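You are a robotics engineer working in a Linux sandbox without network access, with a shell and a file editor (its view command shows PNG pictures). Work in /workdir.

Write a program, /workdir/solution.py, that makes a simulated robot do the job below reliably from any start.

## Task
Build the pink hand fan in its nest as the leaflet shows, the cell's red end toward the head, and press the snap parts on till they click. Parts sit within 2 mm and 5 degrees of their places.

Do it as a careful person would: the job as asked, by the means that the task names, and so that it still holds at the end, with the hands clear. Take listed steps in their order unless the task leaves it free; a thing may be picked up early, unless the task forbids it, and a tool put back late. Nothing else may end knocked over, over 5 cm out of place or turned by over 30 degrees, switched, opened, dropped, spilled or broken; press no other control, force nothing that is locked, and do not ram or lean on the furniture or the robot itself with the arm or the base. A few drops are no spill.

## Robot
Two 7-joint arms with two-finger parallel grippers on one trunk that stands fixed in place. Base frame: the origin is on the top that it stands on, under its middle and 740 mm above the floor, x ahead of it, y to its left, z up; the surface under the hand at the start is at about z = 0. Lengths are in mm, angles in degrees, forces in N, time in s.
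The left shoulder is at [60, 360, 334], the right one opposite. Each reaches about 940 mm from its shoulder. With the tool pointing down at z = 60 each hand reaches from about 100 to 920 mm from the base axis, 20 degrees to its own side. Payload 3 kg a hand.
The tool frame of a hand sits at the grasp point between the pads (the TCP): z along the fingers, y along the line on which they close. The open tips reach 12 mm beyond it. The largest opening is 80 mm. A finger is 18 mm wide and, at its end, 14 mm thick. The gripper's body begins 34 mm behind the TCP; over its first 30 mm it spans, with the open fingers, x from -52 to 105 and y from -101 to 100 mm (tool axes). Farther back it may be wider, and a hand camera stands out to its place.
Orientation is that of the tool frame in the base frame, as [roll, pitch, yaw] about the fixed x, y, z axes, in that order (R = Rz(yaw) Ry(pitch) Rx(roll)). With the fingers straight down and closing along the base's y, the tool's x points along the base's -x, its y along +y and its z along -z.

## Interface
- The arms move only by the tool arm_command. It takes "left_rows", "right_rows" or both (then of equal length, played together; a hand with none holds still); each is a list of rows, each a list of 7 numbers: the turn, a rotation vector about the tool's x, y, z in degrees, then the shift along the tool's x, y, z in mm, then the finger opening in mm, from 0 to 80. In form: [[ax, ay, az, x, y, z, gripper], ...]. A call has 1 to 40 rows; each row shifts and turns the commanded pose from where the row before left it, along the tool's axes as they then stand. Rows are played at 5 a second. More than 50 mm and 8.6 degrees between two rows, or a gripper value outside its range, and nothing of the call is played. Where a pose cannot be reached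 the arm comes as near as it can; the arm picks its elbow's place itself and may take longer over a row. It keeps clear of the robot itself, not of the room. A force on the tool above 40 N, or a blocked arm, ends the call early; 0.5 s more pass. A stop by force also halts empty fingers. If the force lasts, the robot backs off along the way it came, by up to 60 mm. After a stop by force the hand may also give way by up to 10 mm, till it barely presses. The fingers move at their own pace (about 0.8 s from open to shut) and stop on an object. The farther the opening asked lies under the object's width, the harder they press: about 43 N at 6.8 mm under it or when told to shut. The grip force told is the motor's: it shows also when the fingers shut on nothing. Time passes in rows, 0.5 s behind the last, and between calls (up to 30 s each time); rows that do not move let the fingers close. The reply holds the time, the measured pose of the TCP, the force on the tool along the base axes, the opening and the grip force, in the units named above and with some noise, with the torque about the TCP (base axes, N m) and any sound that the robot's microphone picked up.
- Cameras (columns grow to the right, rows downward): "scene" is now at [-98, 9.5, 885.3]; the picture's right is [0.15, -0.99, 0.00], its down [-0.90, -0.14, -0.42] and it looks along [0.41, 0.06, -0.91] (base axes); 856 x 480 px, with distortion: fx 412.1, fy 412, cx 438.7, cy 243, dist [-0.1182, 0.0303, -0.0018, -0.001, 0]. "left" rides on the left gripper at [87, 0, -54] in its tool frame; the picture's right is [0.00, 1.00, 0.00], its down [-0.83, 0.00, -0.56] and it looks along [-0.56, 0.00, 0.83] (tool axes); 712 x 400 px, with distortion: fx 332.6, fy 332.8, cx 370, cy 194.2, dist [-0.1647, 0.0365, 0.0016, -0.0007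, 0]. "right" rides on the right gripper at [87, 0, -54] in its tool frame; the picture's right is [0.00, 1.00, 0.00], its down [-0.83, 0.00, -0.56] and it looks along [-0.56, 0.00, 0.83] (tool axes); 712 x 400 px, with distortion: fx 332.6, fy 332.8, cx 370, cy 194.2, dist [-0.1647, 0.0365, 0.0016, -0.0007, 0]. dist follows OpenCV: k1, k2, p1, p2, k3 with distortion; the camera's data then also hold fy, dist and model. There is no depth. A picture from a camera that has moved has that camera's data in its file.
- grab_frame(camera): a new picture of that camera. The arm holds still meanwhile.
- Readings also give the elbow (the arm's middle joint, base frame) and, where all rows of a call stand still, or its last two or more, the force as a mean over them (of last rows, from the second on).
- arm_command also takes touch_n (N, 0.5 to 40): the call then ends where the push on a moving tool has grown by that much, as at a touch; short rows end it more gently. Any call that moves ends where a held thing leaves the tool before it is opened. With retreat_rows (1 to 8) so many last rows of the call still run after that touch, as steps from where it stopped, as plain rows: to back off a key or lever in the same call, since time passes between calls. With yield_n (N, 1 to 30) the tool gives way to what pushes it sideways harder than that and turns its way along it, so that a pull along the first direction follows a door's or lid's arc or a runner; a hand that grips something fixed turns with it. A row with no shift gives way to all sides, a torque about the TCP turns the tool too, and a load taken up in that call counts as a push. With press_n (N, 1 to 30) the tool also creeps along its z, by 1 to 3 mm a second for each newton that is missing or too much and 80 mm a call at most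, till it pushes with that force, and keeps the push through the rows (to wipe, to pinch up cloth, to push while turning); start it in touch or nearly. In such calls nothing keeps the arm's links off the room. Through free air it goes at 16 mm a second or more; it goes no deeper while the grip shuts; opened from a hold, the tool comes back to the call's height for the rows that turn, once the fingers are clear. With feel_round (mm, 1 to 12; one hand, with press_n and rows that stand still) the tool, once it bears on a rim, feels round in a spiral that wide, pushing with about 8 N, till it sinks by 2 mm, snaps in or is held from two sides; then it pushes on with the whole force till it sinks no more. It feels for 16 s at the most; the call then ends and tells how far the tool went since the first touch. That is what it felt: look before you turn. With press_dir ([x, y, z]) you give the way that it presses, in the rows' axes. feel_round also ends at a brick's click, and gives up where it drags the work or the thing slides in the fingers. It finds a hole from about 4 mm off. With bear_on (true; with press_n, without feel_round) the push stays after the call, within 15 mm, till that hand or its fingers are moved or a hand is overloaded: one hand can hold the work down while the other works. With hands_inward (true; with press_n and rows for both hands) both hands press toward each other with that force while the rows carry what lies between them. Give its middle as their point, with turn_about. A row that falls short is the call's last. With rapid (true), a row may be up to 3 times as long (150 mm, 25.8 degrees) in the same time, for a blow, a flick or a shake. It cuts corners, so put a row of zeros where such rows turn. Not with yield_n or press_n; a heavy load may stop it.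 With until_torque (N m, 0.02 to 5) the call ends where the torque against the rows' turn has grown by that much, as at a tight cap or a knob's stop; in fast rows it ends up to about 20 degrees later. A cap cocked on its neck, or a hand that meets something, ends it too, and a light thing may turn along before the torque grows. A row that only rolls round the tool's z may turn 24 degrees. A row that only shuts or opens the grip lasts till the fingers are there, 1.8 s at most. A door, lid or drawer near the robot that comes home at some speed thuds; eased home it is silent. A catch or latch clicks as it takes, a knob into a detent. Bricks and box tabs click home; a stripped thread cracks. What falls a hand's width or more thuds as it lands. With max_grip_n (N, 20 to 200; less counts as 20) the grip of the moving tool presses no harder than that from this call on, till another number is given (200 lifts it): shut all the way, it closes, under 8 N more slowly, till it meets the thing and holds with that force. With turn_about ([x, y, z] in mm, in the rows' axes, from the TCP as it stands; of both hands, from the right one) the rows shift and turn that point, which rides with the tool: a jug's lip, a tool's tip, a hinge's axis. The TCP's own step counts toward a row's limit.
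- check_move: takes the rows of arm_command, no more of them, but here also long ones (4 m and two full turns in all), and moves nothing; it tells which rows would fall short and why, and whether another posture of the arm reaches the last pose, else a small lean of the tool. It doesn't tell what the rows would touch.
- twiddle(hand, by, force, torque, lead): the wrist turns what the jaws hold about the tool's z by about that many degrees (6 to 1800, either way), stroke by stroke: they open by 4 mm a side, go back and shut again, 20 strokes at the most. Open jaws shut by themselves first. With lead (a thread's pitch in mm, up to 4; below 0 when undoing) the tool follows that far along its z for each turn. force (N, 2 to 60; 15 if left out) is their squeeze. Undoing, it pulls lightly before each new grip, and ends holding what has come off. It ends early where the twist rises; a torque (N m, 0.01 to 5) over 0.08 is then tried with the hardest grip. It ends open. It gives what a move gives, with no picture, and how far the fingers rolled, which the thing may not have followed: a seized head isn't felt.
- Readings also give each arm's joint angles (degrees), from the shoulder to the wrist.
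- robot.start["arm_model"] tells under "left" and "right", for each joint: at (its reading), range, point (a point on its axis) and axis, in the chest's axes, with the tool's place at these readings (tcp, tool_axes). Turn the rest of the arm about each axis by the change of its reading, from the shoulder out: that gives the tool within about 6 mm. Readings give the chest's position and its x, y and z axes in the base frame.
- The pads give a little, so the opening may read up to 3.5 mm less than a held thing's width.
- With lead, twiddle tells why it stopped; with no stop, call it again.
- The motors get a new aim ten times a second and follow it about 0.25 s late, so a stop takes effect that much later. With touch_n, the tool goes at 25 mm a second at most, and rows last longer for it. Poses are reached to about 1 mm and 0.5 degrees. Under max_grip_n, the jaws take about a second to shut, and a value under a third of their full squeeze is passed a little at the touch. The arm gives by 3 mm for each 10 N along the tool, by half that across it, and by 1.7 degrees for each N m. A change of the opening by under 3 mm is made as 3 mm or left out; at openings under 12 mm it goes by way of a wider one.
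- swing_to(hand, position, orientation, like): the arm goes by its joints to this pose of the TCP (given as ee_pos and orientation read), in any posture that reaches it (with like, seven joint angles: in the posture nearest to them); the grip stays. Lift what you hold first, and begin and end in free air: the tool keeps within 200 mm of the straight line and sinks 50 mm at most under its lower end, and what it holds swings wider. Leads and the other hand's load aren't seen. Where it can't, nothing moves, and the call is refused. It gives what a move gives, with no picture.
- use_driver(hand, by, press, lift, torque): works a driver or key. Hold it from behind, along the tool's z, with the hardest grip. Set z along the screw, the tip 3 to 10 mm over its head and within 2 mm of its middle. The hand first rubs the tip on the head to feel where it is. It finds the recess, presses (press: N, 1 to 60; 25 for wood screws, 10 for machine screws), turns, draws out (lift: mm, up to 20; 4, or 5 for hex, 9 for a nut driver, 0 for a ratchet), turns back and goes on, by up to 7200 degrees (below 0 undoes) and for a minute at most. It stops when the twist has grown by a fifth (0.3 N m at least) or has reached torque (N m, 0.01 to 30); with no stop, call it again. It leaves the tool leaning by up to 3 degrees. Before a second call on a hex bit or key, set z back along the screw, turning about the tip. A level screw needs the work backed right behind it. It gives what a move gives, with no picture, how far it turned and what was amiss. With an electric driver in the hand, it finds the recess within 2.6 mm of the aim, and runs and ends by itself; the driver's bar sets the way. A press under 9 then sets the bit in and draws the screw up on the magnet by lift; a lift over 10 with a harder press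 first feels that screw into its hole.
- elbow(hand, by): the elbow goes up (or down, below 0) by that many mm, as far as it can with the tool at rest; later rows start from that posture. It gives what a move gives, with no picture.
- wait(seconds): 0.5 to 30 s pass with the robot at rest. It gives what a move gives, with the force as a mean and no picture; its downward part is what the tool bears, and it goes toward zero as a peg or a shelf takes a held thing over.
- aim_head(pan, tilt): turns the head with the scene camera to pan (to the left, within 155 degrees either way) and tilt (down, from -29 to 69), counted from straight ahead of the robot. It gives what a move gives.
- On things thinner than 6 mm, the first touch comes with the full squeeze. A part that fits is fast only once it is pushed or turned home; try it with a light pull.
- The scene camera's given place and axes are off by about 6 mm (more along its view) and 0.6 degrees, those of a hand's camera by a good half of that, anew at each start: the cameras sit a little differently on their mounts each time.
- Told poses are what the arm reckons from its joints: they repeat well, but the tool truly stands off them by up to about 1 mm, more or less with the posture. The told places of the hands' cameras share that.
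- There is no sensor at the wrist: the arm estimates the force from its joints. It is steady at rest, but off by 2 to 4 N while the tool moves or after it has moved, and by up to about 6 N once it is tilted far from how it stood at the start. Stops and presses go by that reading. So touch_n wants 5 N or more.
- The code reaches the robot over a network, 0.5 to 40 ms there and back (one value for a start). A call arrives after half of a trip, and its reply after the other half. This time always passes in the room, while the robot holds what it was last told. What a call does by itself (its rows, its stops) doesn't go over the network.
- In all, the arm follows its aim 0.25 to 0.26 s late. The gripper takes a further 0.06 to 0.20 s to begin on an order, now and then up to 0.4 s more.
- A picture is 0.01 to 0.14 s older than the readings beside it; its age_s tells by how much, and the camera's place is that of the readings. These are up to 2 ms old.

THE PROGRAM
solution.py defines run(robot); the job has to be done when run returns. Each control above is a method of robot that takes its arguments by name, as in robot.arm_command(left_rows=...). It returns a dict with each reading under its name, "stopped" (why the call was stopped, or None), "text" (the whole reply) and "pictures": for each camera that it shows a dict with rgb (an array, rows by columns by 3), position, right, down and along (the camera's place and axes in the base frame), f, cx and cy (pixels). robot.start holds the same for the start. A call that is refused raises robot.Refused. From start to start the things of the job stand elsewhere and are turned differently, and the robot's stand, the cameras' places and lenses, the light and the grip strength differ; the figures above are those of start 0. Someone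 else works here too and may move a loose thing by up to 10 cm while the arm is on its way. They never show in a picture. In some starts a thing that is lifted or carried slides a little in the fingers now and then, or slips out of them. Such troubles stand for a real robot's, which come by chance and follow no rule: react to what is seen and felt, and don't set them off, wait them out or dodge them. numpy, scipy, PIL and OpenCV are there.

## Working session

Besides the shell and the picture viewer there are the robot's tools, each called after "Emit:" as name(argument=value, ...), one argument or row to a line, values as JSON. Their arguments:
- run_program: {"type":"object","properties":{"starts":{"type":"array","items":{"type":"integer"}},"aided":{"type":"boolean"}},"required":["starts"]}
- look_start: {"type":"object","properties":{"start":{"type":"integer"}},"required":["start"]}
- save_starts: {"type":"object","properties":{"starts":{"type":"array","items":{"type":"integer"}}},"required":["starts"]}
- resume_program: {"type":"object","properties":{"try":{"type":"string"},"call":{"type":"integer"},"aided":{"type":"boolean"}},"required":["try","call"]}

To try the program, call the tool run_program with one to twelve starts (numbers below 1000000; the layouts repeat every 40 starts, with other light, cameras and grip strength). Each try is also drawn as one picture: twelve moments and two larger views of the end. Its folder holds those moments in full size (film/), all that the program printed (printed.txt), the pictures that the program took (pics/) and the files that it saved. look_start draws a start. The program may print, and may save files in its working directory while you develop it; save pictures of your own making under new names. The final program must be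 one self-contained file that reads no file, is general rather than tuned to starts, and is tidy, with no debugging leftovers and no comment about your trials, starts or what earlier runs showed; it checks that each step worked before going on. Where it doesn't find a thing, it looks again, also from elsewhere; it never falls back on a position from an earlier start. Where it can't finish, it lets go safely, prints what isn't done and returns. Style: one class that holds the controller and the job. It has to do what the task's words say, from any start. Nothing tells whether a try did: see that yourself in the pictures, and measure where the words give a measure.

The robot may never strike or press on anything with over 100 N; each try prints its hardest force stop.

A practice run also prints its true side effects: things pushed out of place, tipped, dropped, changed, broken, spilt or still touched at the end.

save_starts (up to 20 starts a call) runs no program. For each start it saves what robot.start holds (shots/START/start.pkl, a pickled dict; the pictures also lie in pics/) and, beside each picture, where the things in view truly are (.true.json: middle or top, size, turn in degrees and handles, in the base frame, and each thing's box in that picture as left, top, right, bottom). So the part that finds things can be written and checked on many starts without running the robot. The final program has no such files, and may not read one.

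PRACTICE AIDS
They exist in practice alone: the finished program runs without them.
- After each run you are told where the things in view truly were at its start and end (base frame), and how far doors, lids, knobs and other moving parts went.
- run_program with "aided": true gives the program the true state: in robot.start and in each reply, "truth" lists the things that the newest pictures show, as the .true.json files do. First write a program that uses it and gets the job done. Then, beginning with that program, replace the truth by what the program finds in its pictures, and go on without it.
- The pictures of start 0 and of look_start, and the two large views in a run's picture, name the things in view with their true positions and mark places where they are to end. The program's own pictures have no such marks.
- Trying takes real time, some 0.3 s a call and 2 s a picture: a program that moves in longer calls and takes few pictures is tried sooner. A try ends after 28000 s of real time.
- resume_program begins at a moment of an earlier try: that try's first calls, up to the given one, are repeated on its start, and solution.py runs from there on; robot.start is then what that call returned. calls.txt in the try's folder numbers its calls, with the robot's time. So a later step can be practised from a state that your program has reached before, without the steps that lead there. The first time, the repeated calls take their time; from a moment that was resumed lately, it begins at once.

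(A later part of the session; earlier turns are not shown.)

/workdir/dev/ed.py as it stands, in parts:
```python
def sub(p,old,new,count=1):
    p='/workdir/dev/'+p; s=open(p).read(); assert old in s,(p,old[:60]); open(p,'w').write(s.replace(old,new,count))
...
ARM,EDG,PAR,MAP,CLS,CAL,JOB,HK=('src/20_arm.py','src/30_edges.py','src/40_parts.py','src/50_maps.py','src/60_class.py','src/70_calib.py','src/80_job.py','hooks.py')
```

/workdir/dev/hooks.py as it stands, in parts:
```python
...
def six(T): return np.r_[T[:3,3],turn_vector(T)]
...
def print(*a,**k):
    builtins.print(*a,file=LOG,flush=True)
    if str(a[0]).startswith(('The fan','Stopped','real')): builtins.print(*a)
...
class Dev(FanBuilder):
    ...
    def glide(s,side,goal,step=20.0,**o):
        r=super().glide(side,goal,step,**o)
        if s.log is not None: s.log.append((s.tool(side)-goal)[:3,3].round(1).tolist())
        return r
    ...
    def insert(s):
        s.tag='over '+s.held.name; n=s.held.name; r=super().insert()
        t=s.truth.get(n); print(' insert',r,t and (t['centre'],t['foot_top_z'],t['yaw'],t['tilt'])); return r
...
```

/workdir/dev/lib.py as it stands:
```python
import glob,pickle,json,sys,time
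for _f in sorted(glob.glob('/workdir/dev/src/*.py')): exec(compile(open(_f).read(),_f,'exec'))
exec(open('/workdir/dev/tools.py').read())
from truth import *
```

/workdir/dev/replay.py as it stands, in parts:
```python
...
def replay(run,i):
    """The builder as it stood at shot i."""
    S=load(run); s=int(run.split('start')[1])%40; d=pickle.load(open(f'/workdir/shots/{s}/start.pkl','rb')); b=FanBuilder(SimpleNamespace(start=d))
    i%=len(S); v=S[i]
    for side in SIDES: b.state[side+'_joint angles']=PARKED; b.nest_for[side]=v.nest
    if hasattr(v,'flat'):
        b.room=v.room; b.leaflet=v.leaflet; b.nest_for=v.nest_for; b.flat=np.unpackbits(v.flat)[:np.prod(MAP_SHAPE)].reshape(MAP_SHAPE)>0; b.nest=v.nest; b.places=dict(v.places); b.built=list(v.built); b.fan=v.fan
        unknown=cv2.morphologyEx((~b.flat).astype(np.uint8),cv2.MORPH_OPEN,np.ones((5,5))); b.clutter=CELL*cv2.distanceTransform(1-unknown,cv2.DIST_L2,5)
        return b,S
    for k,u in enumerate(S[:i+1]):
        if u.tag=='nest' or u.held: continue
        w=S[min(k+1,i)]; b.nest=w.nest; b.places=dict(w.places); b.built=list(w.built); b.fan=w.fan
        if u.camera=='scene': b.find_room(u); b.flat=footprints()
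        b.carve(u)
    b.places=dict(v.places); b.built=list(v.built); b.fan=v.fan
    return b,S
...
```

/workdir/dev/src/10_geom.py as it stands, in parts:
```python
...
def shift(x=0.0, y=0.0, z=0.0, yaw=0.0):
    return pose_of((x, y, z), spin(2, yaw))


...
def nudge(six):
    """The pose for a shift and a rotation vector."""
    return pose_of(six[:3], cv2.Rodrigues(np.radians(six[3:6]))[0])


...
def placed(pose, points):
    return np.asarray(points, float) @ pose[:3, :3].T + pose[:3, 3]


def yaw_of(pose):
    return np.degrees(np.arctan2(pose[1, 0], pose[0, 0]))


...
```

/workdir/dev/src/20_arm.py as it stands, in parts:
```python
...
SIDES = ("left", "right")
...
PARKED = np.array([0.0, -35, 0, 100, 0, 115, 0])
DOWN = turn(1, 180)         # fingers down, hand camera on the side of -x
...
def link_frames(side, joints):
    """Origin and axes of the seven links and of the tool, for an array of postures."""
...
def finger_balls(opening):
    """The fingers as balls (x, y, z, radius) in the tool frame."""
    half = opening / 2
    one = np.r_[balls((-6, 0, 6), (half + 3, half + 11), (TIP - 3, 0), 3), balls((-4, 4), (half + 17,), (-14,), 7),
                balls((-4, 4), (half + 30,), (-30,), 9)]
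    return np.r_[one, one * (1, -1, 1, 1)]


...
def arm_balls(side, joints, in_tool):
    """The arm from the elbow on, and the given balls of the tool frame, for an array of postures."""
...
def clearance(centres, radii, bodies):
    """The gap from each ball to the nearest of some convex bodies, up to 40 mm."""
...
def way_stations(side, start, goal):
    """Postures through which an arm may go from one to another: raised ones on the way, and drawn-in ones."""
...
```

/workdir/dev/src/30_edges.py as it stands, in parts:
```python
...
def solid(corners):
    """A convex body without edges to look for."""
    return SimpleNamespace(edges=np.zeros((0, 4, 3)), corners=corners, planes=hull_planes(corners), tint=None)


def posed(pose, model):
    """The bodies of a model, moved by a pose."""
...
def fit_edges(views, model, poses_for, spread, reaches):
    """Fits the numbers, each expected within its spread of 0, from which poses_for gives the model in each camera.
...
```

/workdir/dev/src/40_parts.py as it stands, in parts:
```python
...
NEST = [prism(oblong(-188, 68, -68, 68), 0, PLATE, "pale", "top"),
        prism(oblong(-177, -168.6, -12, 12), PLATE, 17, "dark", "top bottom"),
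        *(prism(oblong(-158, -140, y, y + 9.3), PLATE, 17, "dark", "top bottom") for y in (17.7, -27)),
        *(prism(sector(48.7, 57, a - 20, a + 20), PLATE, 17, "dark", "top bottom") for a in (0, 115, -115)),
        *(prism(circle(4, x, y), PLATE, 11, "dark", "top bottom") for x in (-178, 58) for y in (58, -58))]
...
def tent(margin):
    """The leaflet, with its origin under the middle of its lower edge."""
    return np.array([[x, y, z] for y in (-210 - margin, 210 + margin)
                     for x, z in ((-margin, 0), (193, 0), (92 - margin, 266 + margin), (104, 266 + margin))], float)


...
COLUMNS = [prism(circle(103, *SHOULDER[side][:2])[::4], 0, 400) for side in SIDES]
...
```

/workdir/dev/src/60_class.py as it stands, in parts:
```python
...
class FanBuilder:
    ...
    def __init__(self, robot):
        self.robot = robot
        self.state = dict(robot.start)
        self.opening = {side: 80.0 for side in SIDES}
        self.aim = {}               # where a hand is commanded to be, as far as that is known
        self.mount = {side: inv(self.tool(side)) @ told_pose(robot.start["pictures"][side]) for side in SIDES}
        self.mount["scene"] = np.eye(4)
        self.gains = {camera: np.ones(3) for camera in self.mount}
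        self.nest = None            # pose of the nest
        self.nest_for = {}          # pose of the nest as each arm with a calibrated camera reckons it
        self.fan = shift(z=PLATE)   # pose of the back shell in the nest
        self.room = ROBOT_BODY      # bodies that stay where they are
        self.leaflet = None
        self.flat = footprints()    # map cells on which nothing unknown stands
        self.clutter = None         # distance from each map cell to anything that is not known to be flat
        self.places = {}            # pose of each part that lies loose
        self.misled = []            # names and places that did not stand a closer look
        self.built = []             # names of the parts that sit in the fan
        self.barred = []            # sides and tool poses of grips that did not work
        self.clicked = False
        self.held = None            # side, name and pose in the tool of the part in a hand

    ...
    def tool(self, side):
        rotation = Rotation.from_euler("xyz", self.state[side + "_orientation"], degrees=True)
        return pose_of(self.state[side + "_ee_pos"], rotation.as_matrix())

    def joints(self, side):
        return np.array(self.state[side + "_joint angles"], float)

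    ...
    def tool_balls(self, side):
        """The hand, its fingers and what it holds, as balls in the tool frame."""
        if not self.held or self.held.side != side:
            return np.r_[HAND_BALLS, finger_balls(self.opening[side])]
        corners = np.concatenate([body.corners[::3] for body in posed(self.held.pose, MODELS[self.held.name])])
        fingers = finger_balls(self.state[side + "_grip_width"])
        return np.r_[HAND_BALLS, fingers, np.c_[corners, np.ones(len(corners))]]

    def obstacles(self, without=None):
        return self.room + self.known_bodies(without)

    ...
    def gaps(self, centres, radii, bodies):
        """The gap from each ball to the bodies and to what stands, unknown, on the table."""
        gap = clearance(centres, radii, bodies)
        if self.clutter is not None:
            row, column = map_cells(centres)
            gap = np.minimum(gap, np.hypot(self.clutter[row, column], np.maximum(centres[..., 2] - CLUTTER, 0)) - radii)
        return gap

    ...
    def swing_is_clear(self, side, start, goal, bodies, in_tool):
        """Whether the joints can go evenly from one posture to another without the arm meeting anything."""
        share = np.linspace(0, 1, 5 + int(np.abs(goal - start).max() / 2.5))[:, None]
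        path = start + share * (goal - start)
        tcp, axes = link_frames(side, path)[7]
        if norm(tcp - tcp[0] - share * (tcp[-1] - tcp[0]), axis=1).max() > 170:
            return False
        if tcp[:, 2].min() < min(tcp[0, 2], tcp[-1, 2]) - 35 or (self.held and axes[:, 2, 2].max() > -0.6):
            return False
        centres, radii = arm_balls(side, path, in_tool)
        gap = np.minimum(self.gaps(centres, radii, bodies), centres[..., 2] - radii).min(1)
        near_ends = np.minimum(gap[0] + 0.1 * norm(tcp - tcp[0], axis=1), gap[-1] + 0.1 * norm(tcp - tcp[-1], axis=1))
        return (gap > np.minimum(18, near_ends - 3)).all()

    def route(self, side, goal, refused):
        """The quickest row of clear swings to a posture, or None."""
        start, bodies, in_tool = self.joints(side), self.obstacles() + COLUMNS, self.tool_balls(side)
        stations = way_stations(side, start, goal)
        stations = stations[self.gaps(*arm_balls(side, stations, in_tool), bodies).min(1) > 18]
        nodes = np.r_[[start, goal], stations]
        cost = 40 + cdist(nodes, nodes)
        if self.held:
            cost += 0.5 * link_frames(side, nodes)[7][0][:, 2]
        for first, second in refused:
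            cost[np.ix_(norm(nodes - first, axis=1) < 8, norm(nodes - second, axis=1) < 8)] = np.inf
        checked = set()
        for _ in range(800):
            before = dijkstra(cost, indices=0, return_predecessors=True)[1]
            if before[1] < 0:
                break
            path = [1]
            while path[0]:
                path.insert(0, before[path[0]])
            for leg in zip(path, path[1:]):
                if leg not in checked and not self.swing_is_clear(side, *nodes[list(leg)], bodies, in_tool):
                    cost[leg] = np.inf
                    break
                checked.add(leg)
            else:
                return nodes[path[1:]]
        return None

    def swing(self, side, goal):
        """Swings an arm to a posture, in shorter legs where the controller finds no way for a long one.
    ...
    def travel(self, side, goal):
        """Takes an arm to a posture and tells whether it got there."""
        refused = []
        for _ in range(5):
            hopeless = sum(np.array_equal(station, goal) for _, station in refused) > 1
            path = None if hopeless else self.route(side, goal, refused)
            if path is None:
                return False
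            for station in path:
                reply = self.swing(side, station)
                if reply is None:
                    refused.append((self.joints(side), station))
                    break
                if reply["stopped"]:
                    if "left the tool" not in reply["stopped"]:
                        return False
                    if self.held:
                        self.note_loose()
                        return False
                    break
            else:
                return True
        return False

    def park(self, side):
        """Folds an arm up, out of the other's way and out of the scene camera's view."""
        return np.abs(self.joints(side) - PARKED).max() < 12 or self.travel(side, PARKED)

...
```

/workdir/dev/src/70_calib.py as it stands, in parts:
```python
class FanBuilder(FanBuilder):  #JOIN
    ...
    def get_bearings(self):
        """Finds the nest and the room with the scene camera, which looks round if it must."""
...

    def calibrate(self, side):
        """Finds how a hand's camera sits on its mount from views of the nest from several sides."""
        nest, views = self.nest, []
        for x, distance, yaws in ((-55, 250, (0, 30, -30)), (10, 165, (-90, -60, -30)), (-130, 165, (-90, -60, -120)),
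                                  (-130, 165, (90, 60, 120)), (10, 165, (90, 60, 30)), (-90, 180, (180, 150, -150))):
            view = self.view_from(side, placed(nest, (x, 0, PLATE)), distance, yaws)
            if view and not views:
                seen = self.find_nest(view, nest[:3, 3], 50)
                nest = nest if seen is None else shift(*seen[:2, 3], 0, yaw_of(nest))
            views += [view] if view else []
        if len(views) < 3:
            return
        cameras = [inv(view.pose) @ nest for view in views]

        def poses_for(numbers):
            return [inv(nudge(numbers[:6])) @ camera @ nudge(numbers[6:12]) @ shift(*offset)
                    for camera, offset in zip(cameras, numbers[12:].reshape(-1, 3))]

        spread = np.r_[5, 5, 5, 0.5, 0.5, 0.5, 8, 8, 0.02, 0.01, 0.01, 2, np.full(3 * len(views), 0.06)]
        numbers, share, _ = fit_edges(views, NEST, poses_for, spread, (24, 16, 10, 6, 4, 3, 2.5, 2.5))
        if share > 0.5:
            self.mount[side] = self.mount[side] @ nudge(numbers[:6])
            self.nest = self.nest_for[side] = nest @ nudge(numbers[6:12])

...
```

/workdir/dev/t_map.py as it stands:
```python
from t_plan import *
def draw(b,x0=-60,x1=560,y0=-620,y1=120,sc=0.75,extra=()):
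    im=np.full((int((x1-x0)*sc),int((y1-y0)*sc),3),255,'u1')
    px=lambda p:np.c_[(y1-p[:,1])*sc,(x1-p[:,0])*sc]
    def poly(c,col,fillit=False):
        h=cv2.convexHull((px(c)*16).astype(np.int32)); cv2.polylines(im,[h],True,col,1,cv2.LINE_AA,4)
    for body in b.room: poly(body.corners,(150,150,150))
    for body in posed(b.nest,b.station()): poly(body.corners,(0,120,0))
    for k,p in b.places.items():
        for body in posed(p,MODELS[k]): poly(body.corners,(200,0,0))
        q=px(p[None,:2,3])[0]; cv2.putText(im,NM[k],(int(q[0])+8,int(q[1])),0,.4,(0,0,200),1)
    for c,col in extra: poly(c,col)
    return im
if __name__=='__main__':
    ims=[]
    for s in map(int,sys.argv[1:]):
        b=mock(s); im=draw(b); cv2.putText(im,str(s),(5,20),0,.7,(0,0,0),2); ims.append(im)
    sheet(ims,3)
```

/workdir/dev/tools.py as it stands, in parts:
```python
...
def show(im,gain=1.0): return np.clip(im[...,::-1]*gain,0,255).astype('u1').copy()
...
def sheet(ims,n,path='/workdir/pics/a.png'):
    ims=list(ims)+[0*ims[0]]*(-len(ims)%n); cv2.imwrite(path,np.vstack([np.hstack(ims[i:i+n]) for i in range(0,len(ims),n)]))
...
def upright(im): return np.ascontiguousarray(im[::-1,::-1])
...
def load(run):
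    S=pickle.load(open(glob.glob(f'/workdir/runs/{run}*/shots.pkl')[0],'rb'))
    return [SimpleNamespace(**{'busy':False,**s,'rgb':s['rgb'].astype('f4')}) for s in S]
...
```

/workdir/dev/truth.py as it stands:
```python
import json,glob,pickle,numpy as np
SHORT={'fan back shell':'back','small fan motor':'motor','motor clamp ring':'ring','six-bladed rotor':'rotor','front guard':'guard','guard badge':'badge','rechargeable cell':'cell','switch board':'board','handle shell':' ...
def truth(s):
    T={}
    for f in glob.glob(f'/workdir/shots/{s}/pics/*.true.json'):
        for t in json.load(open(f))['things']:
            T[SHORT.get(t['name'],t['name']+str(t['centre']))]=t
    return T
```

```bash
cd /workdir; cat > dev/t_leaf.py <<'E'
import sys; sys.path.insert(0,'/workdir/dev')
from lib import *
import os
for s in [int(a) for a in sys.argv[1:]] or sorted(int(d) for d in os.listdir('/workdir/shots')):
    d=pickle.load(open(f'/workdir/shots/{s}/start.pkl','rb')); b=FanBuilder(SimpleNamespace(start=d)); T=truth(s)
    try: b.get_bearings()
    except Exception as e: print(s,'ERR',repr(e)); continue
    t=T['leaflet']; true=shift(*t['centre'][:2],0,t['yaw']+90)@shift(-96.5)
    e=inv(true)@b.leaflet; rel=inv(b.nest)@true
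    g=[]
    for side in SIDES:
        c,r=arm_balls(side,b.joints(side),b.tool_balls(side)); g.append((round(clearance(c,r,posed(true,[solid(tent(0))])).min()),round(b.gaps(c,r,b.obstacles()).min())))
    print(s,'err',six(e)[[0,1,5]].round(0),'rel nest',six(rel)[[0,1,5]].round(0),g,t['size'],b.tool('left')[:3,3].round(),b.tool('right')[:3,3].round(),flush=True)
E
python dev/t_leaf.py
```

```text
0 err [-17.  10.  -1.] rel nest [111. -44.   1.] [(27, 11), (40, 26)] [420.0, 193.0, 265.0] [506. 358. 242.] [ 495. -134.  277.]
1 err [ 2. 16. -0.] rel nest [ 82. -46.   0.] [(40, 40), (40, 38)] [420.0, 193.0, 265.0] [ 69. 780. 277.] [554.  85. 288.]
2 err [-9.  2.  1.] rel nest [113. -11.  -1.] [(40, 32), (40, 40)] [420.0, 193.0, 265.0] [636. 172. 342.] [ 613. -243.  333.]
3 err [18. -8.  1.] rel nest [90. 29.  2.] [(33, 28), (40, 40)] [420.0, 193.0, 265.0] [634. 262. 311.] [ 484. -294.  269.]
4 err [-0. -8.  0.] rel nest [108.   9.  -0.] [(35, 27), (40, 40)] [420.0, 193.0, 265.0] [557.  64. 314.] [ 499. -363.  246.]
5 err [ 3. -0. -0.] rel nest [119.   2.   0.] [(40, 40), (40, 40)] [420.0, 193.0, 265.0] [441. 506. 317.] [484.  12. 318.]
6 err [ 9. 10. -1.] rel nest [91. -2.  1.] [(36, 31), (40, 40)] [420.0, 193.0, 265.0] [485.  31. 258.] [ 470. -454.  306.]
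7 err [ -5. -10.   0.] rel nest [115.  22.  -0.] [(21, 14), (40, 40)] [420.0, 193.0, 265.0] [595. -76. 298.] [ 416. -435.  348.]
8 err [11. -5.  0.] rel nest [107.   5.  -0.] [(40, 40), (40, 40)] [420.0, 193.0, 265.0] [539.  54. 290.] [ 442. -368.  312.]
9 err [ 14. -10.  -1.] rel nest [108.   9.   1.] [(40, 40), (40, 40)] [420.0, 193.0, 265.0] [637. 215. 346.] [ 528. -181.  285.]
10 err [17.  9.  2.] rel nest [ 81. -25.   1.] [(15, 20), (39, 40)] [420.0, 193.0, 265.0] [520. 238. 278.] [ 513. -197.  290.]
11 err [ 2. 10. -1.] rel nest [102.  -6.  -2.] [(40, 40), (40, 40)] [420.0, 193.0, 265.0] [469. 214. 311.] [ 520. -292.  309.]
12 err [  3. -13.  -0.] rel nest [119.  13.   0.] [(40, 40), (40, 40)] [420.0, 193.0, 265.0] [485.  -0. 242.] [ 434. -466.  265.]
13 err [ 7. 11.  1.] rel nest [ 97. -15.   2.] [(40, 40), (40, 40)] [420.0, 193.0, 265.0] [585. 376. 342.] [ 572. -156.  339.]
14 err [ 9.  7. -1.] rel nest [97. 13.  4.] [(33, 36), (40, 40)] [420.0, 193.0, 265.0] [553.  88. 268.] [ 547. -364.  296.]
15 err [-13.   2.  -1.] rel nest [101.  -1.   4.] [(40, 35), (40, 39)] [420.0, 193.0, 265.0] [503. 211. 261.] [ 616. -258.  323.]
16 err [-6.  6.  0.] rel nest [120.  -6.  -0.] [(36, -4), (40, 40)] [420.0, 193.0, 265.0] [670. 125. 312.] [ 504. -445.  254.]
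17 err [14. -7.  1.] rel nest [88.  0.  2.] [(26, 27), (26, 21)] [420.0, 193.0, 265.0] [527. 417. 244.] [ 576. -167.  303.]
18 err [11.  7.  0.] rel nest [111.  -7.  -0.] [(32, 35), (40, 40)] [420.0, 193.0, 265.0] [584. -31. 285.] [ 475. -424.  348.]
19 err [15.  2. -1.] rel nest [ 79. -72.   1.] [(39, 34), (40, 40)] [420.0, 193.0, 265.0] [528. 184. 260.] [ 557. -227.  311.]
20 err [-2.  9.  0.] rel nest [120.  -9.  -0.] [(37, 32), (40, 40)] [420.0, 193.0, 265.0] [546. 123. 315.] [ 540. -294.  326.]
21 err [-6. 11. -1.] rel nest [109.   9.   1.] [(40, 40), (40, 40)] [420.0, 193.0, 265.0] [ 70. 779. 279.] [553.  86. 313.]
22 err [ 2. -5.  2.] rel nest [110.  42.   1.] [(40, 34), (40, 40)] [420.0, 193.0, 265.0] [557.  59. 264.] [ 484. -379.  308.]
23 err [-11.  -2.   1.] rel nest [ 93. -34.  -1.] [(13, -5), (18, 13)] [420.0, 193.0, 265.0] [572. 283. 278.] [ 533. -197.  240.]
24 err [ 7. -2. -0.] rel nest [109. -12.   0.] [(40, 40), (40, 40)] [420.0, 193.0, 265.0] [540. 316. 348.] [ 569. -108.  344.]
25 err [-4. -1.  0.] rel nest [92. 21. -3.] [(40, 40), (37, 32)] [420.0, 193.0, 265.0] [531. 412. 270.] [ 512. -122.  258.]
26 err [-7. 17.  1.] rel nest [109.  51.   2.] [(40, 40), (40, 40)] [420.0, 193.0, 265.0] [566.  26. 345.] [ 502. -482.  258.]
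27 err [-3.  4. -0.] rel nest [123.  -3.   0.] [(40, 40), (40, 1)] [420.0, 193.0, 265.0] [439. 525. 348.] [668.  25. 239.]
28 err [17.  5.  1.] rel nest [107.  -5.  -1.] [(40, 40), (40, 37)] [420.0, 193.0, 265.0] [579. 292. 326.] [ 608. -221.  320.]
29 err [-5. 10.  0.] rel nest [129. -10.  -0.] [(40, 40), (33, 28)] [420.0, 193.0, 265.0] [525. 188. 302.] [ 603. -245.  311.]
30 err [24.  3. -2.] rel nest [ 94. -50.   2.] [(40, 40), (-1, 12)] [420.0, 193.0, 265.0] [529. 414. 274.] [609. -56. 276.]
31 err [-4.  5.  0.] rel nest [114.  -4.  -0.] [(28, 23), (40, 40)] [420.0, 193.0, 265.0] [602. 204. 306.] [ 563. -334.  248.]
32 err [8. 6. 1.] rel nest [80. 56. -1.] [(3, -2), (40, 29)] [420.0, 193.0, 265.0] [556.  75. 281.] [ 608. -340.  347.]
33 err [ 1. -1. -0.] rel nest [119.   1.   0.] [(16, 11), (40, 40)] [420.0, 193.0, 265.0] [616.  43. 294.] [ 381. -388.  333.]
34 err [-23.   6.  -0.] rel nest [131.  -6.   0.] [(40, 40), (20, 16)] [420.0, 193.0, 265.0] [524. 215. 290.] [ 633. -237.  298.]
35 err [20.  5. -0.] rel nest [68.  6.  0.] [(40, 40), (40, 40)] [420.0, 193.0, 265.0] [603. 128. 326.] [ 554. -374.  348.]
36 err [-6.  1.  0.] rel nest [113. -62.  -0.] [(38, 32), (32, 27)] [420.0, 193.0, 265.0] [624. 274. 268.] [ 551. -289.  253.]
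37 err [-2. -9. -0.] rel nest [114.   3.   0.] [(29, 24), (40, 40)] [420.0, 193.0, 265.0] [648. 112. 308.] [ 469. -297.  264.]
38 err [12. -3.  0.] rel nest [108.  -5.  -0.] [(31, 26), (40, 40)] [420.0, 193.0, 265.0] [557. 218. 252.] [ 537. -210.  345.]
39 err [-10.  -2.  -0.] rel nest [130.   1.   0.] [(40, 40), (40, 40)] [420.0, 193.0, 265.0] [485. -22. 276.] [ 451. -422.  245.]
41 err [-5. -4. -1.] rel nest [ 84. -32.   1.] [(40, 40), (40, 38)] [420.0, 193.0, 265.0] [ 69. 780. 347.] [553.  85. 302.]
50 err [-2.  3.  1.] rel nest [100. -17.   2.] [(31, -21), (40, 13)] [420.0, 193.0, 265.0] [646. 270. 249.] [ 612. -253.  291.]
55 err [-2. -5.  3.] rel nest [106.   8.   3.] [(30, 21), (40, 40)] [420.0, 193.0, 265.0] [541. 232. 262.] [ 520. -284.  325.]
56 err [11.  8.  0.] rel nest [111.  -8.  -0.] [(27, 22), (40, 40)] [420.0, 193.0, 265.0] [621.  27. 305.] [ 471. -328.  337.]
57 err [-16.   5.   1.] rel nest [106. -10.   2.] [(40, 18), (33, 14)] [420.0, 193.0, 265.0] [495. 310. 282.] [478. -87. 239.]
58 err [-7. 15. -0.] rel nest [123. -15.   0.] [(40, 40), (40, 40)] [420.0, 193.0, 265.0] [558.  45. 315.] [ 455. -423.  321.]
59 err [-5.  5. -1.] rel nest [ 91. -71.   1.] [(2, 3), (40, 40)] [420.0, 193.0, 265.0] [621. 223. 252.] [ 495. -289.  291.]
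60 err [9. 7. 1.] rel nest [115.  -7.  -1.] [(12, 9), (40, 40)] [420.0, 193.0, 265.0] [560. 173. 291.] [ 542. -403.  288.]
61 err [14.  3. -1.] rel nest [100.  21.   1.] [(40, 40), (40, 40)] [420.0, 193.0, 265.0] [ 69. 780. 269.] [510. 100. 294.]
62 err [-7. -5. -1.] rel nest [107.  43.   1.] [(20, 15), (40, 40)] [420.0, 193.0, 265.0] [554.  83. 241.] [ 493. -456.  264.]
63 err [-6. -8.  1.] rel nest [ 98. -28.  -1.] [(40, 40), (40, 40)] [420.0, 193.0, 265.0] [532. 282. 292.] [ 549. -225.  335.]
64 err [10. -1. -0.] rel nest [102. -13.   0.] [(21, 26), (40, 40)] [420.0, 193.0, 265.0] [550. 291. 241.] [ 501. -118.  244.]
65 err [ 2. -6.  0.] rel nest [89. 26. -3.] [(37, 31), (-2, -5)] [420.0, 193.0, 265.0] [528. 298. 253.] [ 607. -175.  272.]
66 err [-6. -6.  1.] rel nest [115.  76.   2.] [(40, 40), (40, 40)] [420.0, 193.0, 265.0] [485.  11. 318.] [ 459. -370.  336.]
67 err [10.  4.  0.] rel nest [118.   0.  -0.] [(40, 40), (40, 40)] [420.0, 193.0, 265.0] [ 69. 780. 300.] [552.  91. 302.]
68 err [ 25. -12.  -0.] rel nest [105.  12.   0.] [(40, 40), (40, 40)] [420.0, 193.0, 265.0] [559. 371. 292.] [ 533. -114.  345.]
69 err [1. 6. 0.] rel nest [117.  -6.  -0.] [(16, 10), (24, 20)] [420.0, 193.0, 265.0] [594. 278. 269.] [ 583. -298.  246.]
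70 err [ 5. -8.  1.] rel nest [105. -41.   2.] [(40, 40), (25, 26)] [420.0, 193.0, 265.0] [510. 351. 332.] [ 583. -149.  274.]
71 err [-2.  9.  0.] rel nest [120.  -9.  -0.] [(40, 40), (40, 40)] [420.0, 193.0, 265.0] [557. 153. 324.] [ 587. -368.  316.]
72 err [-7. -3.  1.] rel nest [97. 67. -1.] [(-20, -19), (40, 40)] [420.0, 193.0, 265.0] [553.  86. 240.] [ 463. -326.  311.]
```

```bash
cd /workdir; cat runs/022_start41/log.txt | cut -c1-200; cat runs/022_start41/calls.txt | tail -5; cat dev/replay.py
```

```text
  route left [334. 434. 105.] 3 0 0.4
calib left [ 82.3   -1.66 -48.96 -27.06 -26.63  86.83] [412.57 429.82  -0.07] [0.96 1.   1.14] 39.0
  route left [347. 360. 670.] None 0 0.2
Stopped: an arm finds no way to its parking place. Not fitted: back shell, motor, clamp ring, rotor, front guard, badge, cell, switch board, handle shell, push button.
  route left [347. 360. 670.] None 0 0.2
real 34 cpu 6
16 33.0 s swing_to
17 34.3 s swing_to
18 38.0 s swing_to
19 39.0 s wait
20 39.1 s grab_frame
from t_map import *
def replay(run,i):
    """The builder as it stood at shot i."""
    S=load(run); s=int(run.split('start')[1])%40; d=pickle.load(open(f'/workdir/shots/{s}/start.pkl','rb')); b=FanBuilder(SimpleNamespace(start=d))
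    i%=len(S); v=S[i]
    for side in SIDES: b.state[side+'_joint angles']=PARKED; b.nest_for[side]=v.nest
    if hasattr(v,'flat'):
        b.room=v.room; b.leaflet=v.leaflet; b.nest_for=v.nest_for; b.flat=np.unpackbits(v.flat)[:np.prod(MAP_SHAPE)].reshape(MAP_SHAPE)>0; b.nest=v.nest; b.places=dict(v.places); b.built=list(v.built); b.fan=v.fan
        unknown=cv2.morphologyEx((~b.flat).astype(np.uint8),cv2.MORPH_OPEN,np.ones((5,5))); b.clutter=CELL*cv2.distanceTransform(1-unknown,cv2.DIST_L2,5)
        return b,S
    for k,u in enumerate(S[:i+1]):
        if u.tag=='nest' or u.held: continue
        w=S[min(k+1,i)]; b.nest=w.nest; b.places=dict(w.places); b.built=list(w.built); b.fan=w.fan
        if u.camera=='scene': b.find_room(u); b.flat=footprints()
        b.carve(u)
    b.places=dict(v.places); b.built=list(v.built); b.fan=v.fan
    return b,S
def around(b,p,r=200,sc=1.5):
    im=draw(b,p[0]-r,p[0]+r,p[1]-r,p[1]+r,sc); g=np.indices(im.shape[:2]).transpose(1,2,0)/sc
    row,col=map_cells(np.dstack([p[0]+r-g[...,0],p[1]+r-g[...,1]])); im[b.clutter[row,col]==0]//=2; return im
def why(b,name,n=8):
    G=list(b.plain_grips(name))+list(b.leaning_grips(name)); print(len(G),'grips')
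    for g in sorted(G,key=lambda g:g.odd)[:n]:
        hand=np.r_[HAND_BALLS,finger_balls(g.width+9)]; P=placed(g.tool,hand[:,:3]); gap=b.gaps(P,hand[:,3],b.obstacles(name)); t=P[:,2]-hand[:,3]+10*(hand[:,2]>-20)
        print(round(g.odd),g.width,g.tool[:3,3],g.tool[:3,2],round(gap.min(),1),hand[gap.argmin()],round(t.min(),1),[round(min(999,b.posture_for(side,[g.tool@shift(z=-HOVER),g.tool],b.obstacles(),hand)[1])) for side in SIDES])
```

View /workdir/runs/022_start41/film.png

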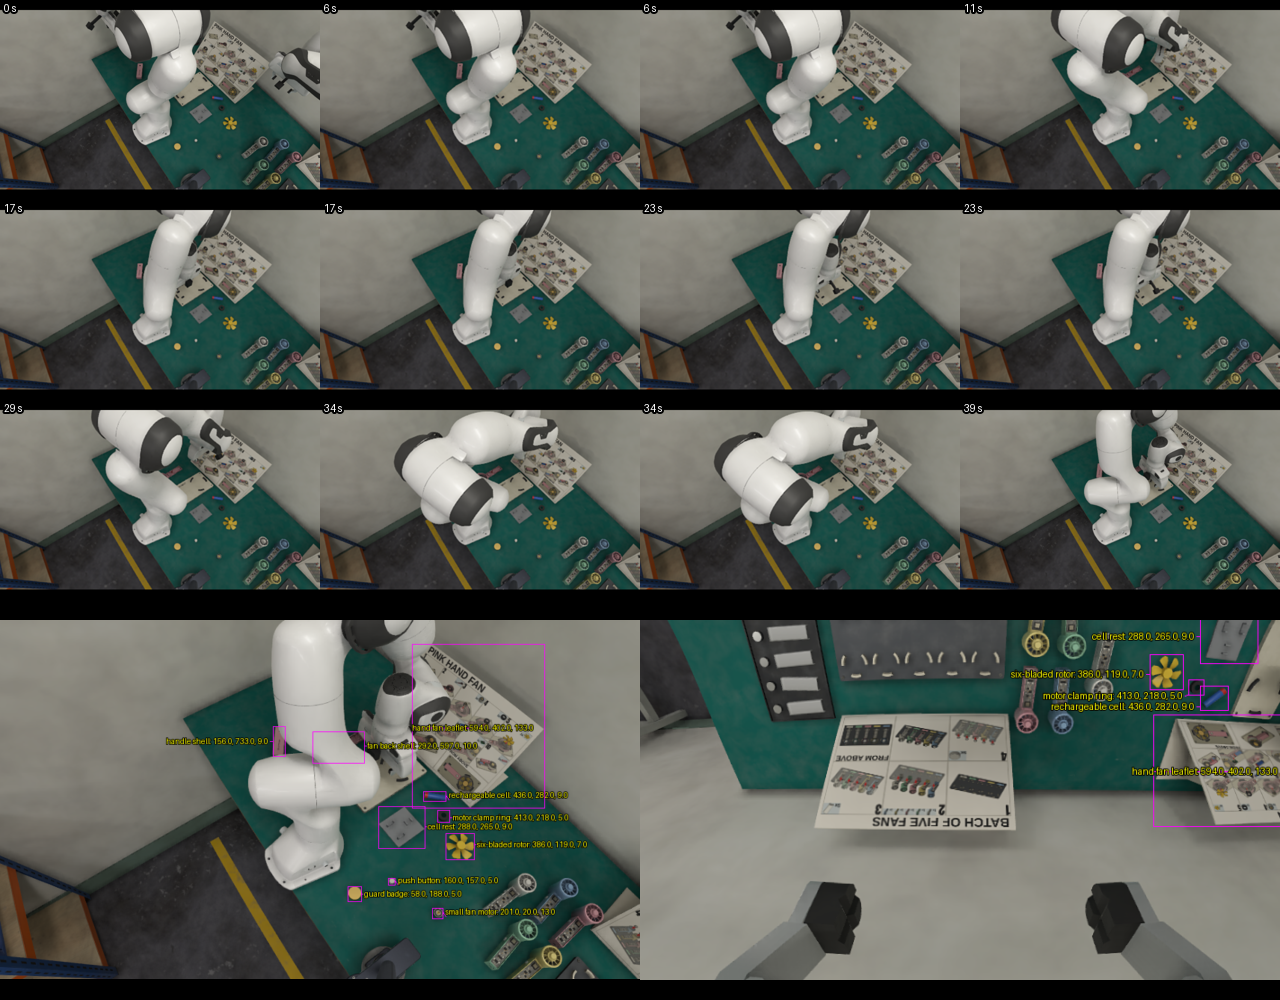

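```bash
cd /workdir/dev; cat > t_r41.py <<'E'
from replay import *
b,S=replay('022_start41',-1); v=S[-1]
for k in SIDES: b.state[k+'_joint angles']=v.joints[k]
q=b.joints('left'); print(q)
bodies=b.obstacles()+COLUMNS; it=b.tool_balls('left')
c,r=arm_balls('left',q,it); g=b.gaps(c,r,bodies); print(g.min(),c[g.argmin()],r[g.argmin()])
st=way_stations('left',q,PARKED); ok=b.gaps(*arm_balls('left',st,it),bodies).min(1)>18; print(len(st),ok.sum())
for s in np.r_[st[ok],[PARKED]]:
    share=np.linspace(0,1,40)[:,None]; path=q+share*(s-q); tcp=link_frames('left',path)[7][0]
    c,r=arm_balls('left',path,it); gap=np.minimum(b.gaps(c,r,bodies),c[...,2]-r); i,j=np.unravel_index(gap.argmin(),gap.shape)
    print(s.round(),b.swing_is_clear('left',q,s,bodies,it),b.swing_is_clear('left',s,PARKED,bodies,it),'dev',norm(tcp-tcp[0]-share*(tcp[-1]-tcp[0]),axis=1).max().round(),'gap',gap.min().round(),i,j)
E
python t_r41.py
```

```text
[-60.1  15.6  53.2 147.4 150.4 -26.2  18.9]
39.735276025342465 [340.   485.19  95.89] 3.0
74 53
[-60.  16.  53. 147. 150. -26.  19.] True False dev 0.0 gap 40.0 20 81
[-85. -87.  50. 157.  52. 102. 113.] False False dev 232.0 gap 11.0 37 2
[-46. -84.  13. 167.  51.  68.  81.] False True dev 192.0 gap 25.0 39 2
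[-33. -67.  -7. 168.  54.  75.  11.] False True dev 187.0 gap 15.0 30 7
[-37. -66.  -5. 160.  55.  82.  15.] False True dev 207.0 gap 31.0 2 73
[-32. -61.  -7. 142.  52.  86.  27.] False True dev 246.0 gap 33.0 2 73
[-17. -52.  -7. 138.  29.  93.  -9.] False True dev 251.0 gap -0.0 13 77
[-17. -49.  -6. 131.  29.  97.  -7.] False True dev 268.0 gap -7.0 12 77
[-16. -45.  -7. 120.  30. 103.  -3.] False True dev 295.0 gap -15.0 11 75
[-14. -33.  -9.  93.  33. 116.   5.] False True dev 355.0 gap -25.0 10 55
[ -2. -35.   1. 100.   1. 115.  -1.] False True dev 341.0 gap -29.0 8 73
[ -2. -30.   1.  89.   1. 121.  -1.] False True dev 363.0 gap -29.0 9 63
[ -3. -20.   2.  68.   1. 132.  -1.] False True dev 402.0 gap -43.0 16 73
[ -7. -35.   0. 100.   0. 115.  19.] False True dev 340.0 gap -28.0 8 81
[ -7. -35.   0. 100.   0. 115.   0.] False True dev 340.0 gap -28.0 8 77
[  0. -35.   0. 100.   0. 115.  19.] False True dev 341.0 gap -29.0 8 77
[  0. -35.   0. 100.   0. 115.   0.] False True dev 341.0 gap -29.0 8 73
[ -3. -35.   0. 100.   0. 115.  19.] False True dev 340.0 gap -28.0 8 79
[ -3. -35.   0. 100.   0. 115.   0.] False True dev 340.0 gap -29.0 8 79
[  0. -35.   0. 100.   0. 115.  19.] False True dev 341.0 gap -29.0 8 77
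[  0. -35.   0. 100.   0. 115.   0.] False True dev 341.0 gap -29.0 8 73
[ -7. -35.   0. 125.   0.  80.  19.] False True dev 232.0 gap -22.0 11 81
[ -7. -35.   0. 125.   0.  80.   0.] False True dev 232.0 gap -22.0 11 81
[  0. -35.   0. 125.   0.  80.  19.] False True dev 234.0 gap -24.0 11 79
[  0. -35.   0. 125.   0.  80.   0.] False True dev 234.0 gap -24.0 11 73
[ -3. -35.   0. 125.   0.  80.  19.] False True dev 233.0 gap -23.0 11 77
[ -3. -35.   0. 125.   0.  80.   0.] False True dev 233.0 gap -23.0 11 77
[  0. -35.   0. 125.   0.  80.  19.] False True dev 234.0 gap -24.0 11 79
[  0. -35.   0. 125.   0.  80.   0.] False True dev 234.0 gap -24.0 11 73
[ -7. -25.   2. 160.   1.  46.  19.] False True dev 136.0 gap 2.0 22 73
[ -7. -25.   2. 160.   1.  46.   0.] False True dev 136.0 gap 3.0 21 73
[  0. -25.   2. 160.   1.  46.  19.] False True dev 139.0 gap -3.0 21 73
[  0. -25.   2. 160.   1.  46.   0.] False True dev 139.0 gap -2.0 20 73
[ -3. -25.   2. 160.   1.  46.  19.] False True dev 138.0 gap -1.0 21 73
[ -3. -25.   2. 160.   1.  46.   0.] False True dev 138.0 gap 0.0 21 73
[  0. -25.   2. 160.   1.  46.  19.] False True dev 139.0 gap -3.0 21 73
[  0. -25.   2. 160.   1.  46.   0.] False True dev 139.0 gap -2.0 20 73
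[ -7. -28.   2. 140.   1.  68.  19.] False True dev 183.0 gap -25.0 14 81
[ -7. -28.   2. 140.   1.  68.   0.] False True dev 183.0 gap -25.0 14 81
[  0. -28.   2. 140.   1.  68.  19.] False True dev 186.0 gap -27.0 14 73
[  0. -28.   2. 140.   1.  68.   0.] False True dev 186.0 gap -26.0 14 79
[ -3. -28.   2. 140.   1.  68.  19.] False True dev 184.0 gap -26.0 14 77
[ -3. -28.   2. 140.   1.  68.   0.] False True dev 184.0 gap -26.0 14 73
[  0. -28.   2. 140.   1.  68.  19.] False True dev 186.0 gap -27.0 14 73
[  0. -28.   2. 140.   1.  68.   0.] False True dev 186.0 gap -26.0 14 79
[ -7.  -7.  10. 119.   1.  68.  19.] False True dev 185.0 gap -38.0 11 81
[ -7.  -7.  10. 119.   1.  68.   0.] False True dev 185.0 gap -38.0 11 81
[  0.  -7.  10. 119.   1.  68.  19.] False True dev 190.0 gap -40.0 11 77
[  0.  -7.  10. 119.   1.  68.   0.] False True dev 190.0 gap -40.0 11 73
[ -3.  -7.  10. 119.   1.  68.  19.] False True dev 187.0 gap -39.0 11 81
[ -3.  -7.  10. 119.   1.  68.   0.] False True dev 187.0 gap -40.0 11 77
[  0.  -7.  10. 119.   1.  68.  19.] False True dev 190.0 gap -40.0 11 77
[  0.  -7.  10. 119.   1.  68.   0.] False True dev 190.0 gap -40.0 11 73
[  0. -35.   0. 100.   0. 115.   0.] False True dev 341.0 gap -29.0 8 73
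```

```bash
cd /workdir/dev; cat ed.py; python - <<'E'
from ed import *
sub(CLS,'''        self.aim = {}               # where a hand is commanded to be, as far as that is known
''','''        self.aim = {}               # where a hand is commanded to be, as far as that is known
        self.trail = {side: [] for side in SIDES}   # postures that each arm has swung from
        self.bumps = 0
''')
sub(CLS,'''        gap = np.minimum(self.gaps(centres, radii, bodies), centres[..., 2] - radii).min(1)
        near_ends = np.minimum(gap[0] + 0.1 * norm(tcp - tcp[0], axis=1), gap[-1] + 0.1 * norm(tcp - tcp[-1], axis=1))
        return (gap > np.minimum(18, near_ends - 3)).all()
''','''        gap = np.minimum(self.gaps(centres, radii, bodies), centres[..., 2] - radii)
        near_ends = np.minimum(*(gap[end] + 0.1 * norm(tcp - tcp[end], axis=1)[:, None] for end in (0, -1))) - 3
        return (gap > np.maximum(np.minimum(near_ends, 6), np.minimum(near_ends.min(1)[:, None], 18))).all()
''')
sub(CLS,'''        nodes = np.r_[[start, goal], stations]
''','''        nodes = np.array([start, goal, *stations, *self.trail[side][-12:]])
''')
sub(CLS,'''            for station in path:
                reply = self.swing(side, station)
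''','''            for station in path:
                self.trail[side].append(self.joints(side))
                reply = self.swing(side, station)
''')
sub(CLS,'''                    if "left the tool" not in reply["stopped"]:
                        return False
''','''                    if "left the tool" not in reply["stopped"]:
                        return self.back_off(side)
''')
sub(CLS,'''    def park(self, side):''','''    def back_off(self, side):
        """Takes an arm that has met something back the way it came, and gives up the job if that happens again."""
        self.bumps += 1
        self.swing(side, self.trail[side][-1])
        if self.bumps == 2:
            raise RuntimeError("the arms keep meeting something that the cameras did not show")
        return False

    def park(self, side):''')
sub(CAL,'''    def calibrate(self, side):''','''    def rise(self, side):
        """Lifts a hand above the leaflet's top edge; fingers that are close to its sheet first follow its slope."""
        fingers = finger_balls(self.opening[side])
        if clearance(placed(self.tool(side), fingers[:, :3]), fingers[:, 3], posed(self.leaflet, [solid(tent(0))])).min() < 35:
            self.glide(side, shift(*self.leaflet[:3, :3] @ (14, 0, 40)) @ self.tool(side), 5, touch_n=7)
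        if self.tool(side)[2, 3] < 320:
            self.glide(side, shift(z=330 - self.tool(side)[2, 3]) @ self.tool(side))

    def calibrate(self, side):''')
sub(JOB,'''            for side in SIDES:
                self.calibrate(side)
''','''            for side in SIDES:
                self.rise(side)
            for side in SIDES:
                self.calibrate(side)
''')
E
cat > t_cal.py <<'E'
import sys; sys.path.insert(0,'/workdir/dev')
from lib import *
def cal(views,nest):
    cameras=[inv(v.pose)@nest for v in views]
    def poses_for(n): return [inv(nudge(n[:6]))@c@nudge(n[6:12])@shift(*o) for c,o in zip(cameras,n[12:].reshape(-1,3))]
    spread=np.r_[5,5,5,.5,.5,.5,8,8,.02,.01,.01,2,np.full(3*len(views),.06)]
    n,share,_=fit_edges(views,NEST,poses_for,spread,(24,16,10,6,4,3,2.5,2.5)); return n[:12],share
for s in (40,42,43,44,45,48,49,51,52,53):
    S=load(f'022_start{s}')
    for side in SIDES:
        V=[v for v in S if v.tag=='nest' and v.camera==side]
        if len(V)<3: print(s,side,len(V)); continue
        nest=[v for v in S if side in v.nest_for][0].nest_for[side]
        yaws=[round(yaw_of(v.tool@DOWN)) for v in V]; q5=[round(v.joints[side][4]) for v in V]
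        a,_=cal(V,nest); W=[v for v in V if abs(yaw_of(v.tool@DOWN))<140]; b,_=cal(W,nest)
        print(s,side,yaws,q5,(a-b)[[0,1,2,3,4,5,6,7,11]],flush=True)
E
python t_cal.py
```

```text
def sub(p,old,new,count=1):
    p='/workdir/dev/'+p; s=open(p).read(); assert old in s,(p,old[:60]); open(p,'w').write(s.replace(old,new,count))
def cut(p,a,b,new):
    p='/workdir/dev/'+p; s=open(p).read(); i=s.index(a); j=s.index(b,i) if b else len(s); open(p,'w').write(s[:i]+new+s[j:])
ARM,EDG,PAR,MAP,CLS,CAL,JOB,HK=('src/20_arm.py','src/30_edges.py','src/40_parts.py','src/50_maps.py','src/60_class.py','src/70_calib.py','src/80_job.py','hooks.py')
40 left [0, -90, -90, 90, 30, -180] [-30, 2, -24, -29, 3, 1] [ 0.01 -0.05  0.02 -0.01  0.01  0.    0.01  0.03 -0.01]
40 right [0, -30, -90, 90, 90, 180] [-2, 0, -8, -2, -1, -1] [-0.03 -0.05  0.02 -0.    0.    0.   -0.03 -0.03 -0.01]
42 left [0, -90, -90, 120, 30, 180] [0, -2, -1, 0, 2, -2] [ 0.02 -0.04  0.06 -0.01 -0.   -0.    0.02  0.01  0.  ]
42 right [0, -30, -120, 90, 90, 180] [-2, 0, -4, 1, -2, -1] [-0.    0.    0.04  0.    0.01 -0.   -0.    0.04 -0.01]
43 left [0, -90, -90, 120, 30, 180] [0, -1, 0, 0, 1, 0] [-0.04 -0.06  0.03 -0.02  0.    0.    0.02 -0.03 -0.01]
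43 right [0, -30, -120, 90, 90, -180] [-2, 0, -4, -2, -1, -2] [-0.04  0.01  0.03 -0.01  0.01 -0.    0.04 -0.   -0.01]
44 left [30, -90, -90, 90, 90, 180] [15, -4, 24, -43, -30, -22] [-0.03 -0.12  0.03 -0.03  0.01  0.   -0.   -0.01 -0.01]
44 right [0, -30, -90, 90, 90, -180] [2, -1, -2, 0, 1, 0] [-0.06 -0.02  0.03 -0.   -0.    0.    0.02 -0.07  0.01]
45 left [-90, -90, 90, 90, -180] [-1, -151, -155, 2, 151] [-0.19 -0.08  0.04 -0.04  0.03 -0.03  0.04 -0.09  0.02]
45 right [0, -30, -90, 90, 90, -180] [-2, 0, -5, -3, -2, -2] [-0.03 -0.07 -0.01 -0.02 -0.01 -0.    0.01 -0.05  0.01]
48 left [0, -90, -90, 90, 90, 180] [0, -2, -2, -18, -35, -1] [ 0.    0.03  0.02  0.    0.    0.    0.02  0.   -0.01]
48 right [0, -30, -60, 90, 90, 180] [2, 0, -1, -1, 1, -2] [ 0.02 -0.1   0.03 -0.03  0.    0.   -0.    0.02 -0.01]
49 left [0, -90, -90, 120, 30, -180] [-1, -1, 0, 1, 1, 1] [-0.03 -0.03  0.03 -0.01  0.    0.    0.02 -0.03 -0.  ]
49 right [0, -30, -120, 90, 90, 180] [-2, -2, -2, -2, -1, 0] [ 0.03  0.01  0.03  0.01 -0.   -0.   -0.01  0.03  0.01]
51 left [0, -90, -90, 120, 30, -180] [-1, 0, 0, 1, 0, 0] [-0.06 -0.02  0.02 -0.01  0.    0.   -0.   -0.06 -0.01]
51 right [0, -30, -120, 90, 90, -180] [-2, 1, -4, -3, -2, -2] [ 0.04 -0.06  0.02 -0.02 -0.01 -0.    0.03  0.01  0.01]
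52 left [0, -90, -90, 90, 90, -180] [-1, -2, -3, -17, -36, -2] [-0.   -0.04  0.   -0.02  0.    0.01  0.02  0.   -0.02]
52 right [0, -30, -60, 90, 90, 180] [2, -1, 0, -1, -2, -2] [-0.04  0.04  0.02  0.01  0.   -0.    0.03 -0.02  0.  ]
53 left [0, -90, -90, 120, 30, -180] [1, 0, 0, -1, 1, 0] [ 0.02 -0.02  0.02 -0.01 -0.   -0.    0.03  0.01 -0.  ]
53 right [0, -30, -120, 90, 90, -180] [-2, -2, -2, 2, -1, 0] [-0.01  0.04  0.    0.    0.01 -0.    0.02  0.03 -0.01]
```

```bash
cd /workdir/dev; python - <<'E'
from ed import *
sub(CAL,'''(10, 165, (90, 60, 30)), (-90, 180, (180, 150, -150))):''','''(10, 165, (90, 60, 30))):''')
E
./tl 022 51 "move aside" 12; ./tl 022 51 "===== cell" 16; python - <<'E'
from lib import *
ims=[]
for s in (51,49,40):
    S=load(f'022_start{s}')
    v=[v for v in S if v.tag=='over switch board'][0]; ims.append(upright(show(v.rgb)))
    v=[v for v in S if v.tag=='over cell'][-1]; ims.append(upright(show(v.rgb)))
sheet(ims,2)
E
```

```text
--- move aside cell {}
 grip cell ('right', 187, 'aside', 80, 15, 0, '', [51, 15, 0, 145, 0, 19, 35]) 2.0
 fit cell [345.76  -9.97   9.98] -74 tilt 2 0.86 95
 grip cell ('right', 88, 'aside', 80, 16, 0, '', [50, 13, 0, 146, 0, 20, 35]) 1.3
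 take True 52 63.8 36.7
 handy? cell [388. -95.] -135 ('right', 47, np.True_)
  swing right [388. -96.  75.] [ 38.  12.   1. 153.   1.  13.  83.] [  3.   0.   0.  -2.  -1.   3. -14.] stopped (right hand): the held thing left the tool; the commanded
  STOP 53 swing_to stopped (right hand): the held thing left the tool; the commanded pose is now the measured one
 aside cell False [ 377.59  -69.58 -116.44]
 grip cell ('right', 15, 'aside', 33, 64, 0, '', [42, 14, 0, 150, 0, 16, -21]) 0.1
 fit cell [409.5  -64.95   4.65] -113 tilt 8 0.98 90
 grip cell ('right', 21, 'aside', 33, 67, 8, '', [24, 15, 14, 151, 2, 7, -31]) 0.1
===== cell 270 352.1
 grip cell ('left', 47, 'direct', 33, -136, 0, '', [51, 29, 1, 121, -1, 30, -83]) 0.2
 fit cell [412.28 -94.98  -0.  ] -135 tilt 0 0.98 107
 grip cell ('left', 45, 'direct', 33, -135, 0, '', [52, 29, 0, 121, 0, 30, -83]) 0.1
 gripped [-0.18  0.03 -0.09 -0.22] ('TRUE', [0.4, 0.1, 9.8], 119, 0)
  STOP 282 arm_command stopped in row 4 (left hand): the held thing left the tool; the commanded pose is now the measured one
 take False 284 0.0 29.3
 grip cell ('left', 46, 'direct', 33, -135, 0, '', [53, 29, -1, 121, 1, 29, -83]) 0.1
 fit cell [410.94 -94.39  -0.  ] -135 tilt 0 0.95 104
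 grip cell ('left', 46, 'direct', 33, -135, 0, '', [53, 29, -1, 121, 1, 29, -83]) 0.2
 gripped [-0.03  0.07 -0.12  0.07] ('TRUE', [0.6, -0.1, 9.3], 176, 0)
 take True 297 16.5 36.5
 slide True [0. 0. 0.] [0.57 0.57 0.57 0.57] ('TRUE', [0.8, 0.3, 8.9], 176, 0)
 fan [0.31 0.18 0.07 0.04] [ 0.01 -0.06  0.15]
 lower 5.1 [[-0.4, 0.2, 0.5], [-0.2, -0.6, -0.2], [0.2, -0.3, 8.1]] [-0.3  0.  -1. ] 306
 press True 5.0/3 5.0/5 3.1/3 1.6/3 0.6/2 0.5/0 [ 0.16 -0.42]
```

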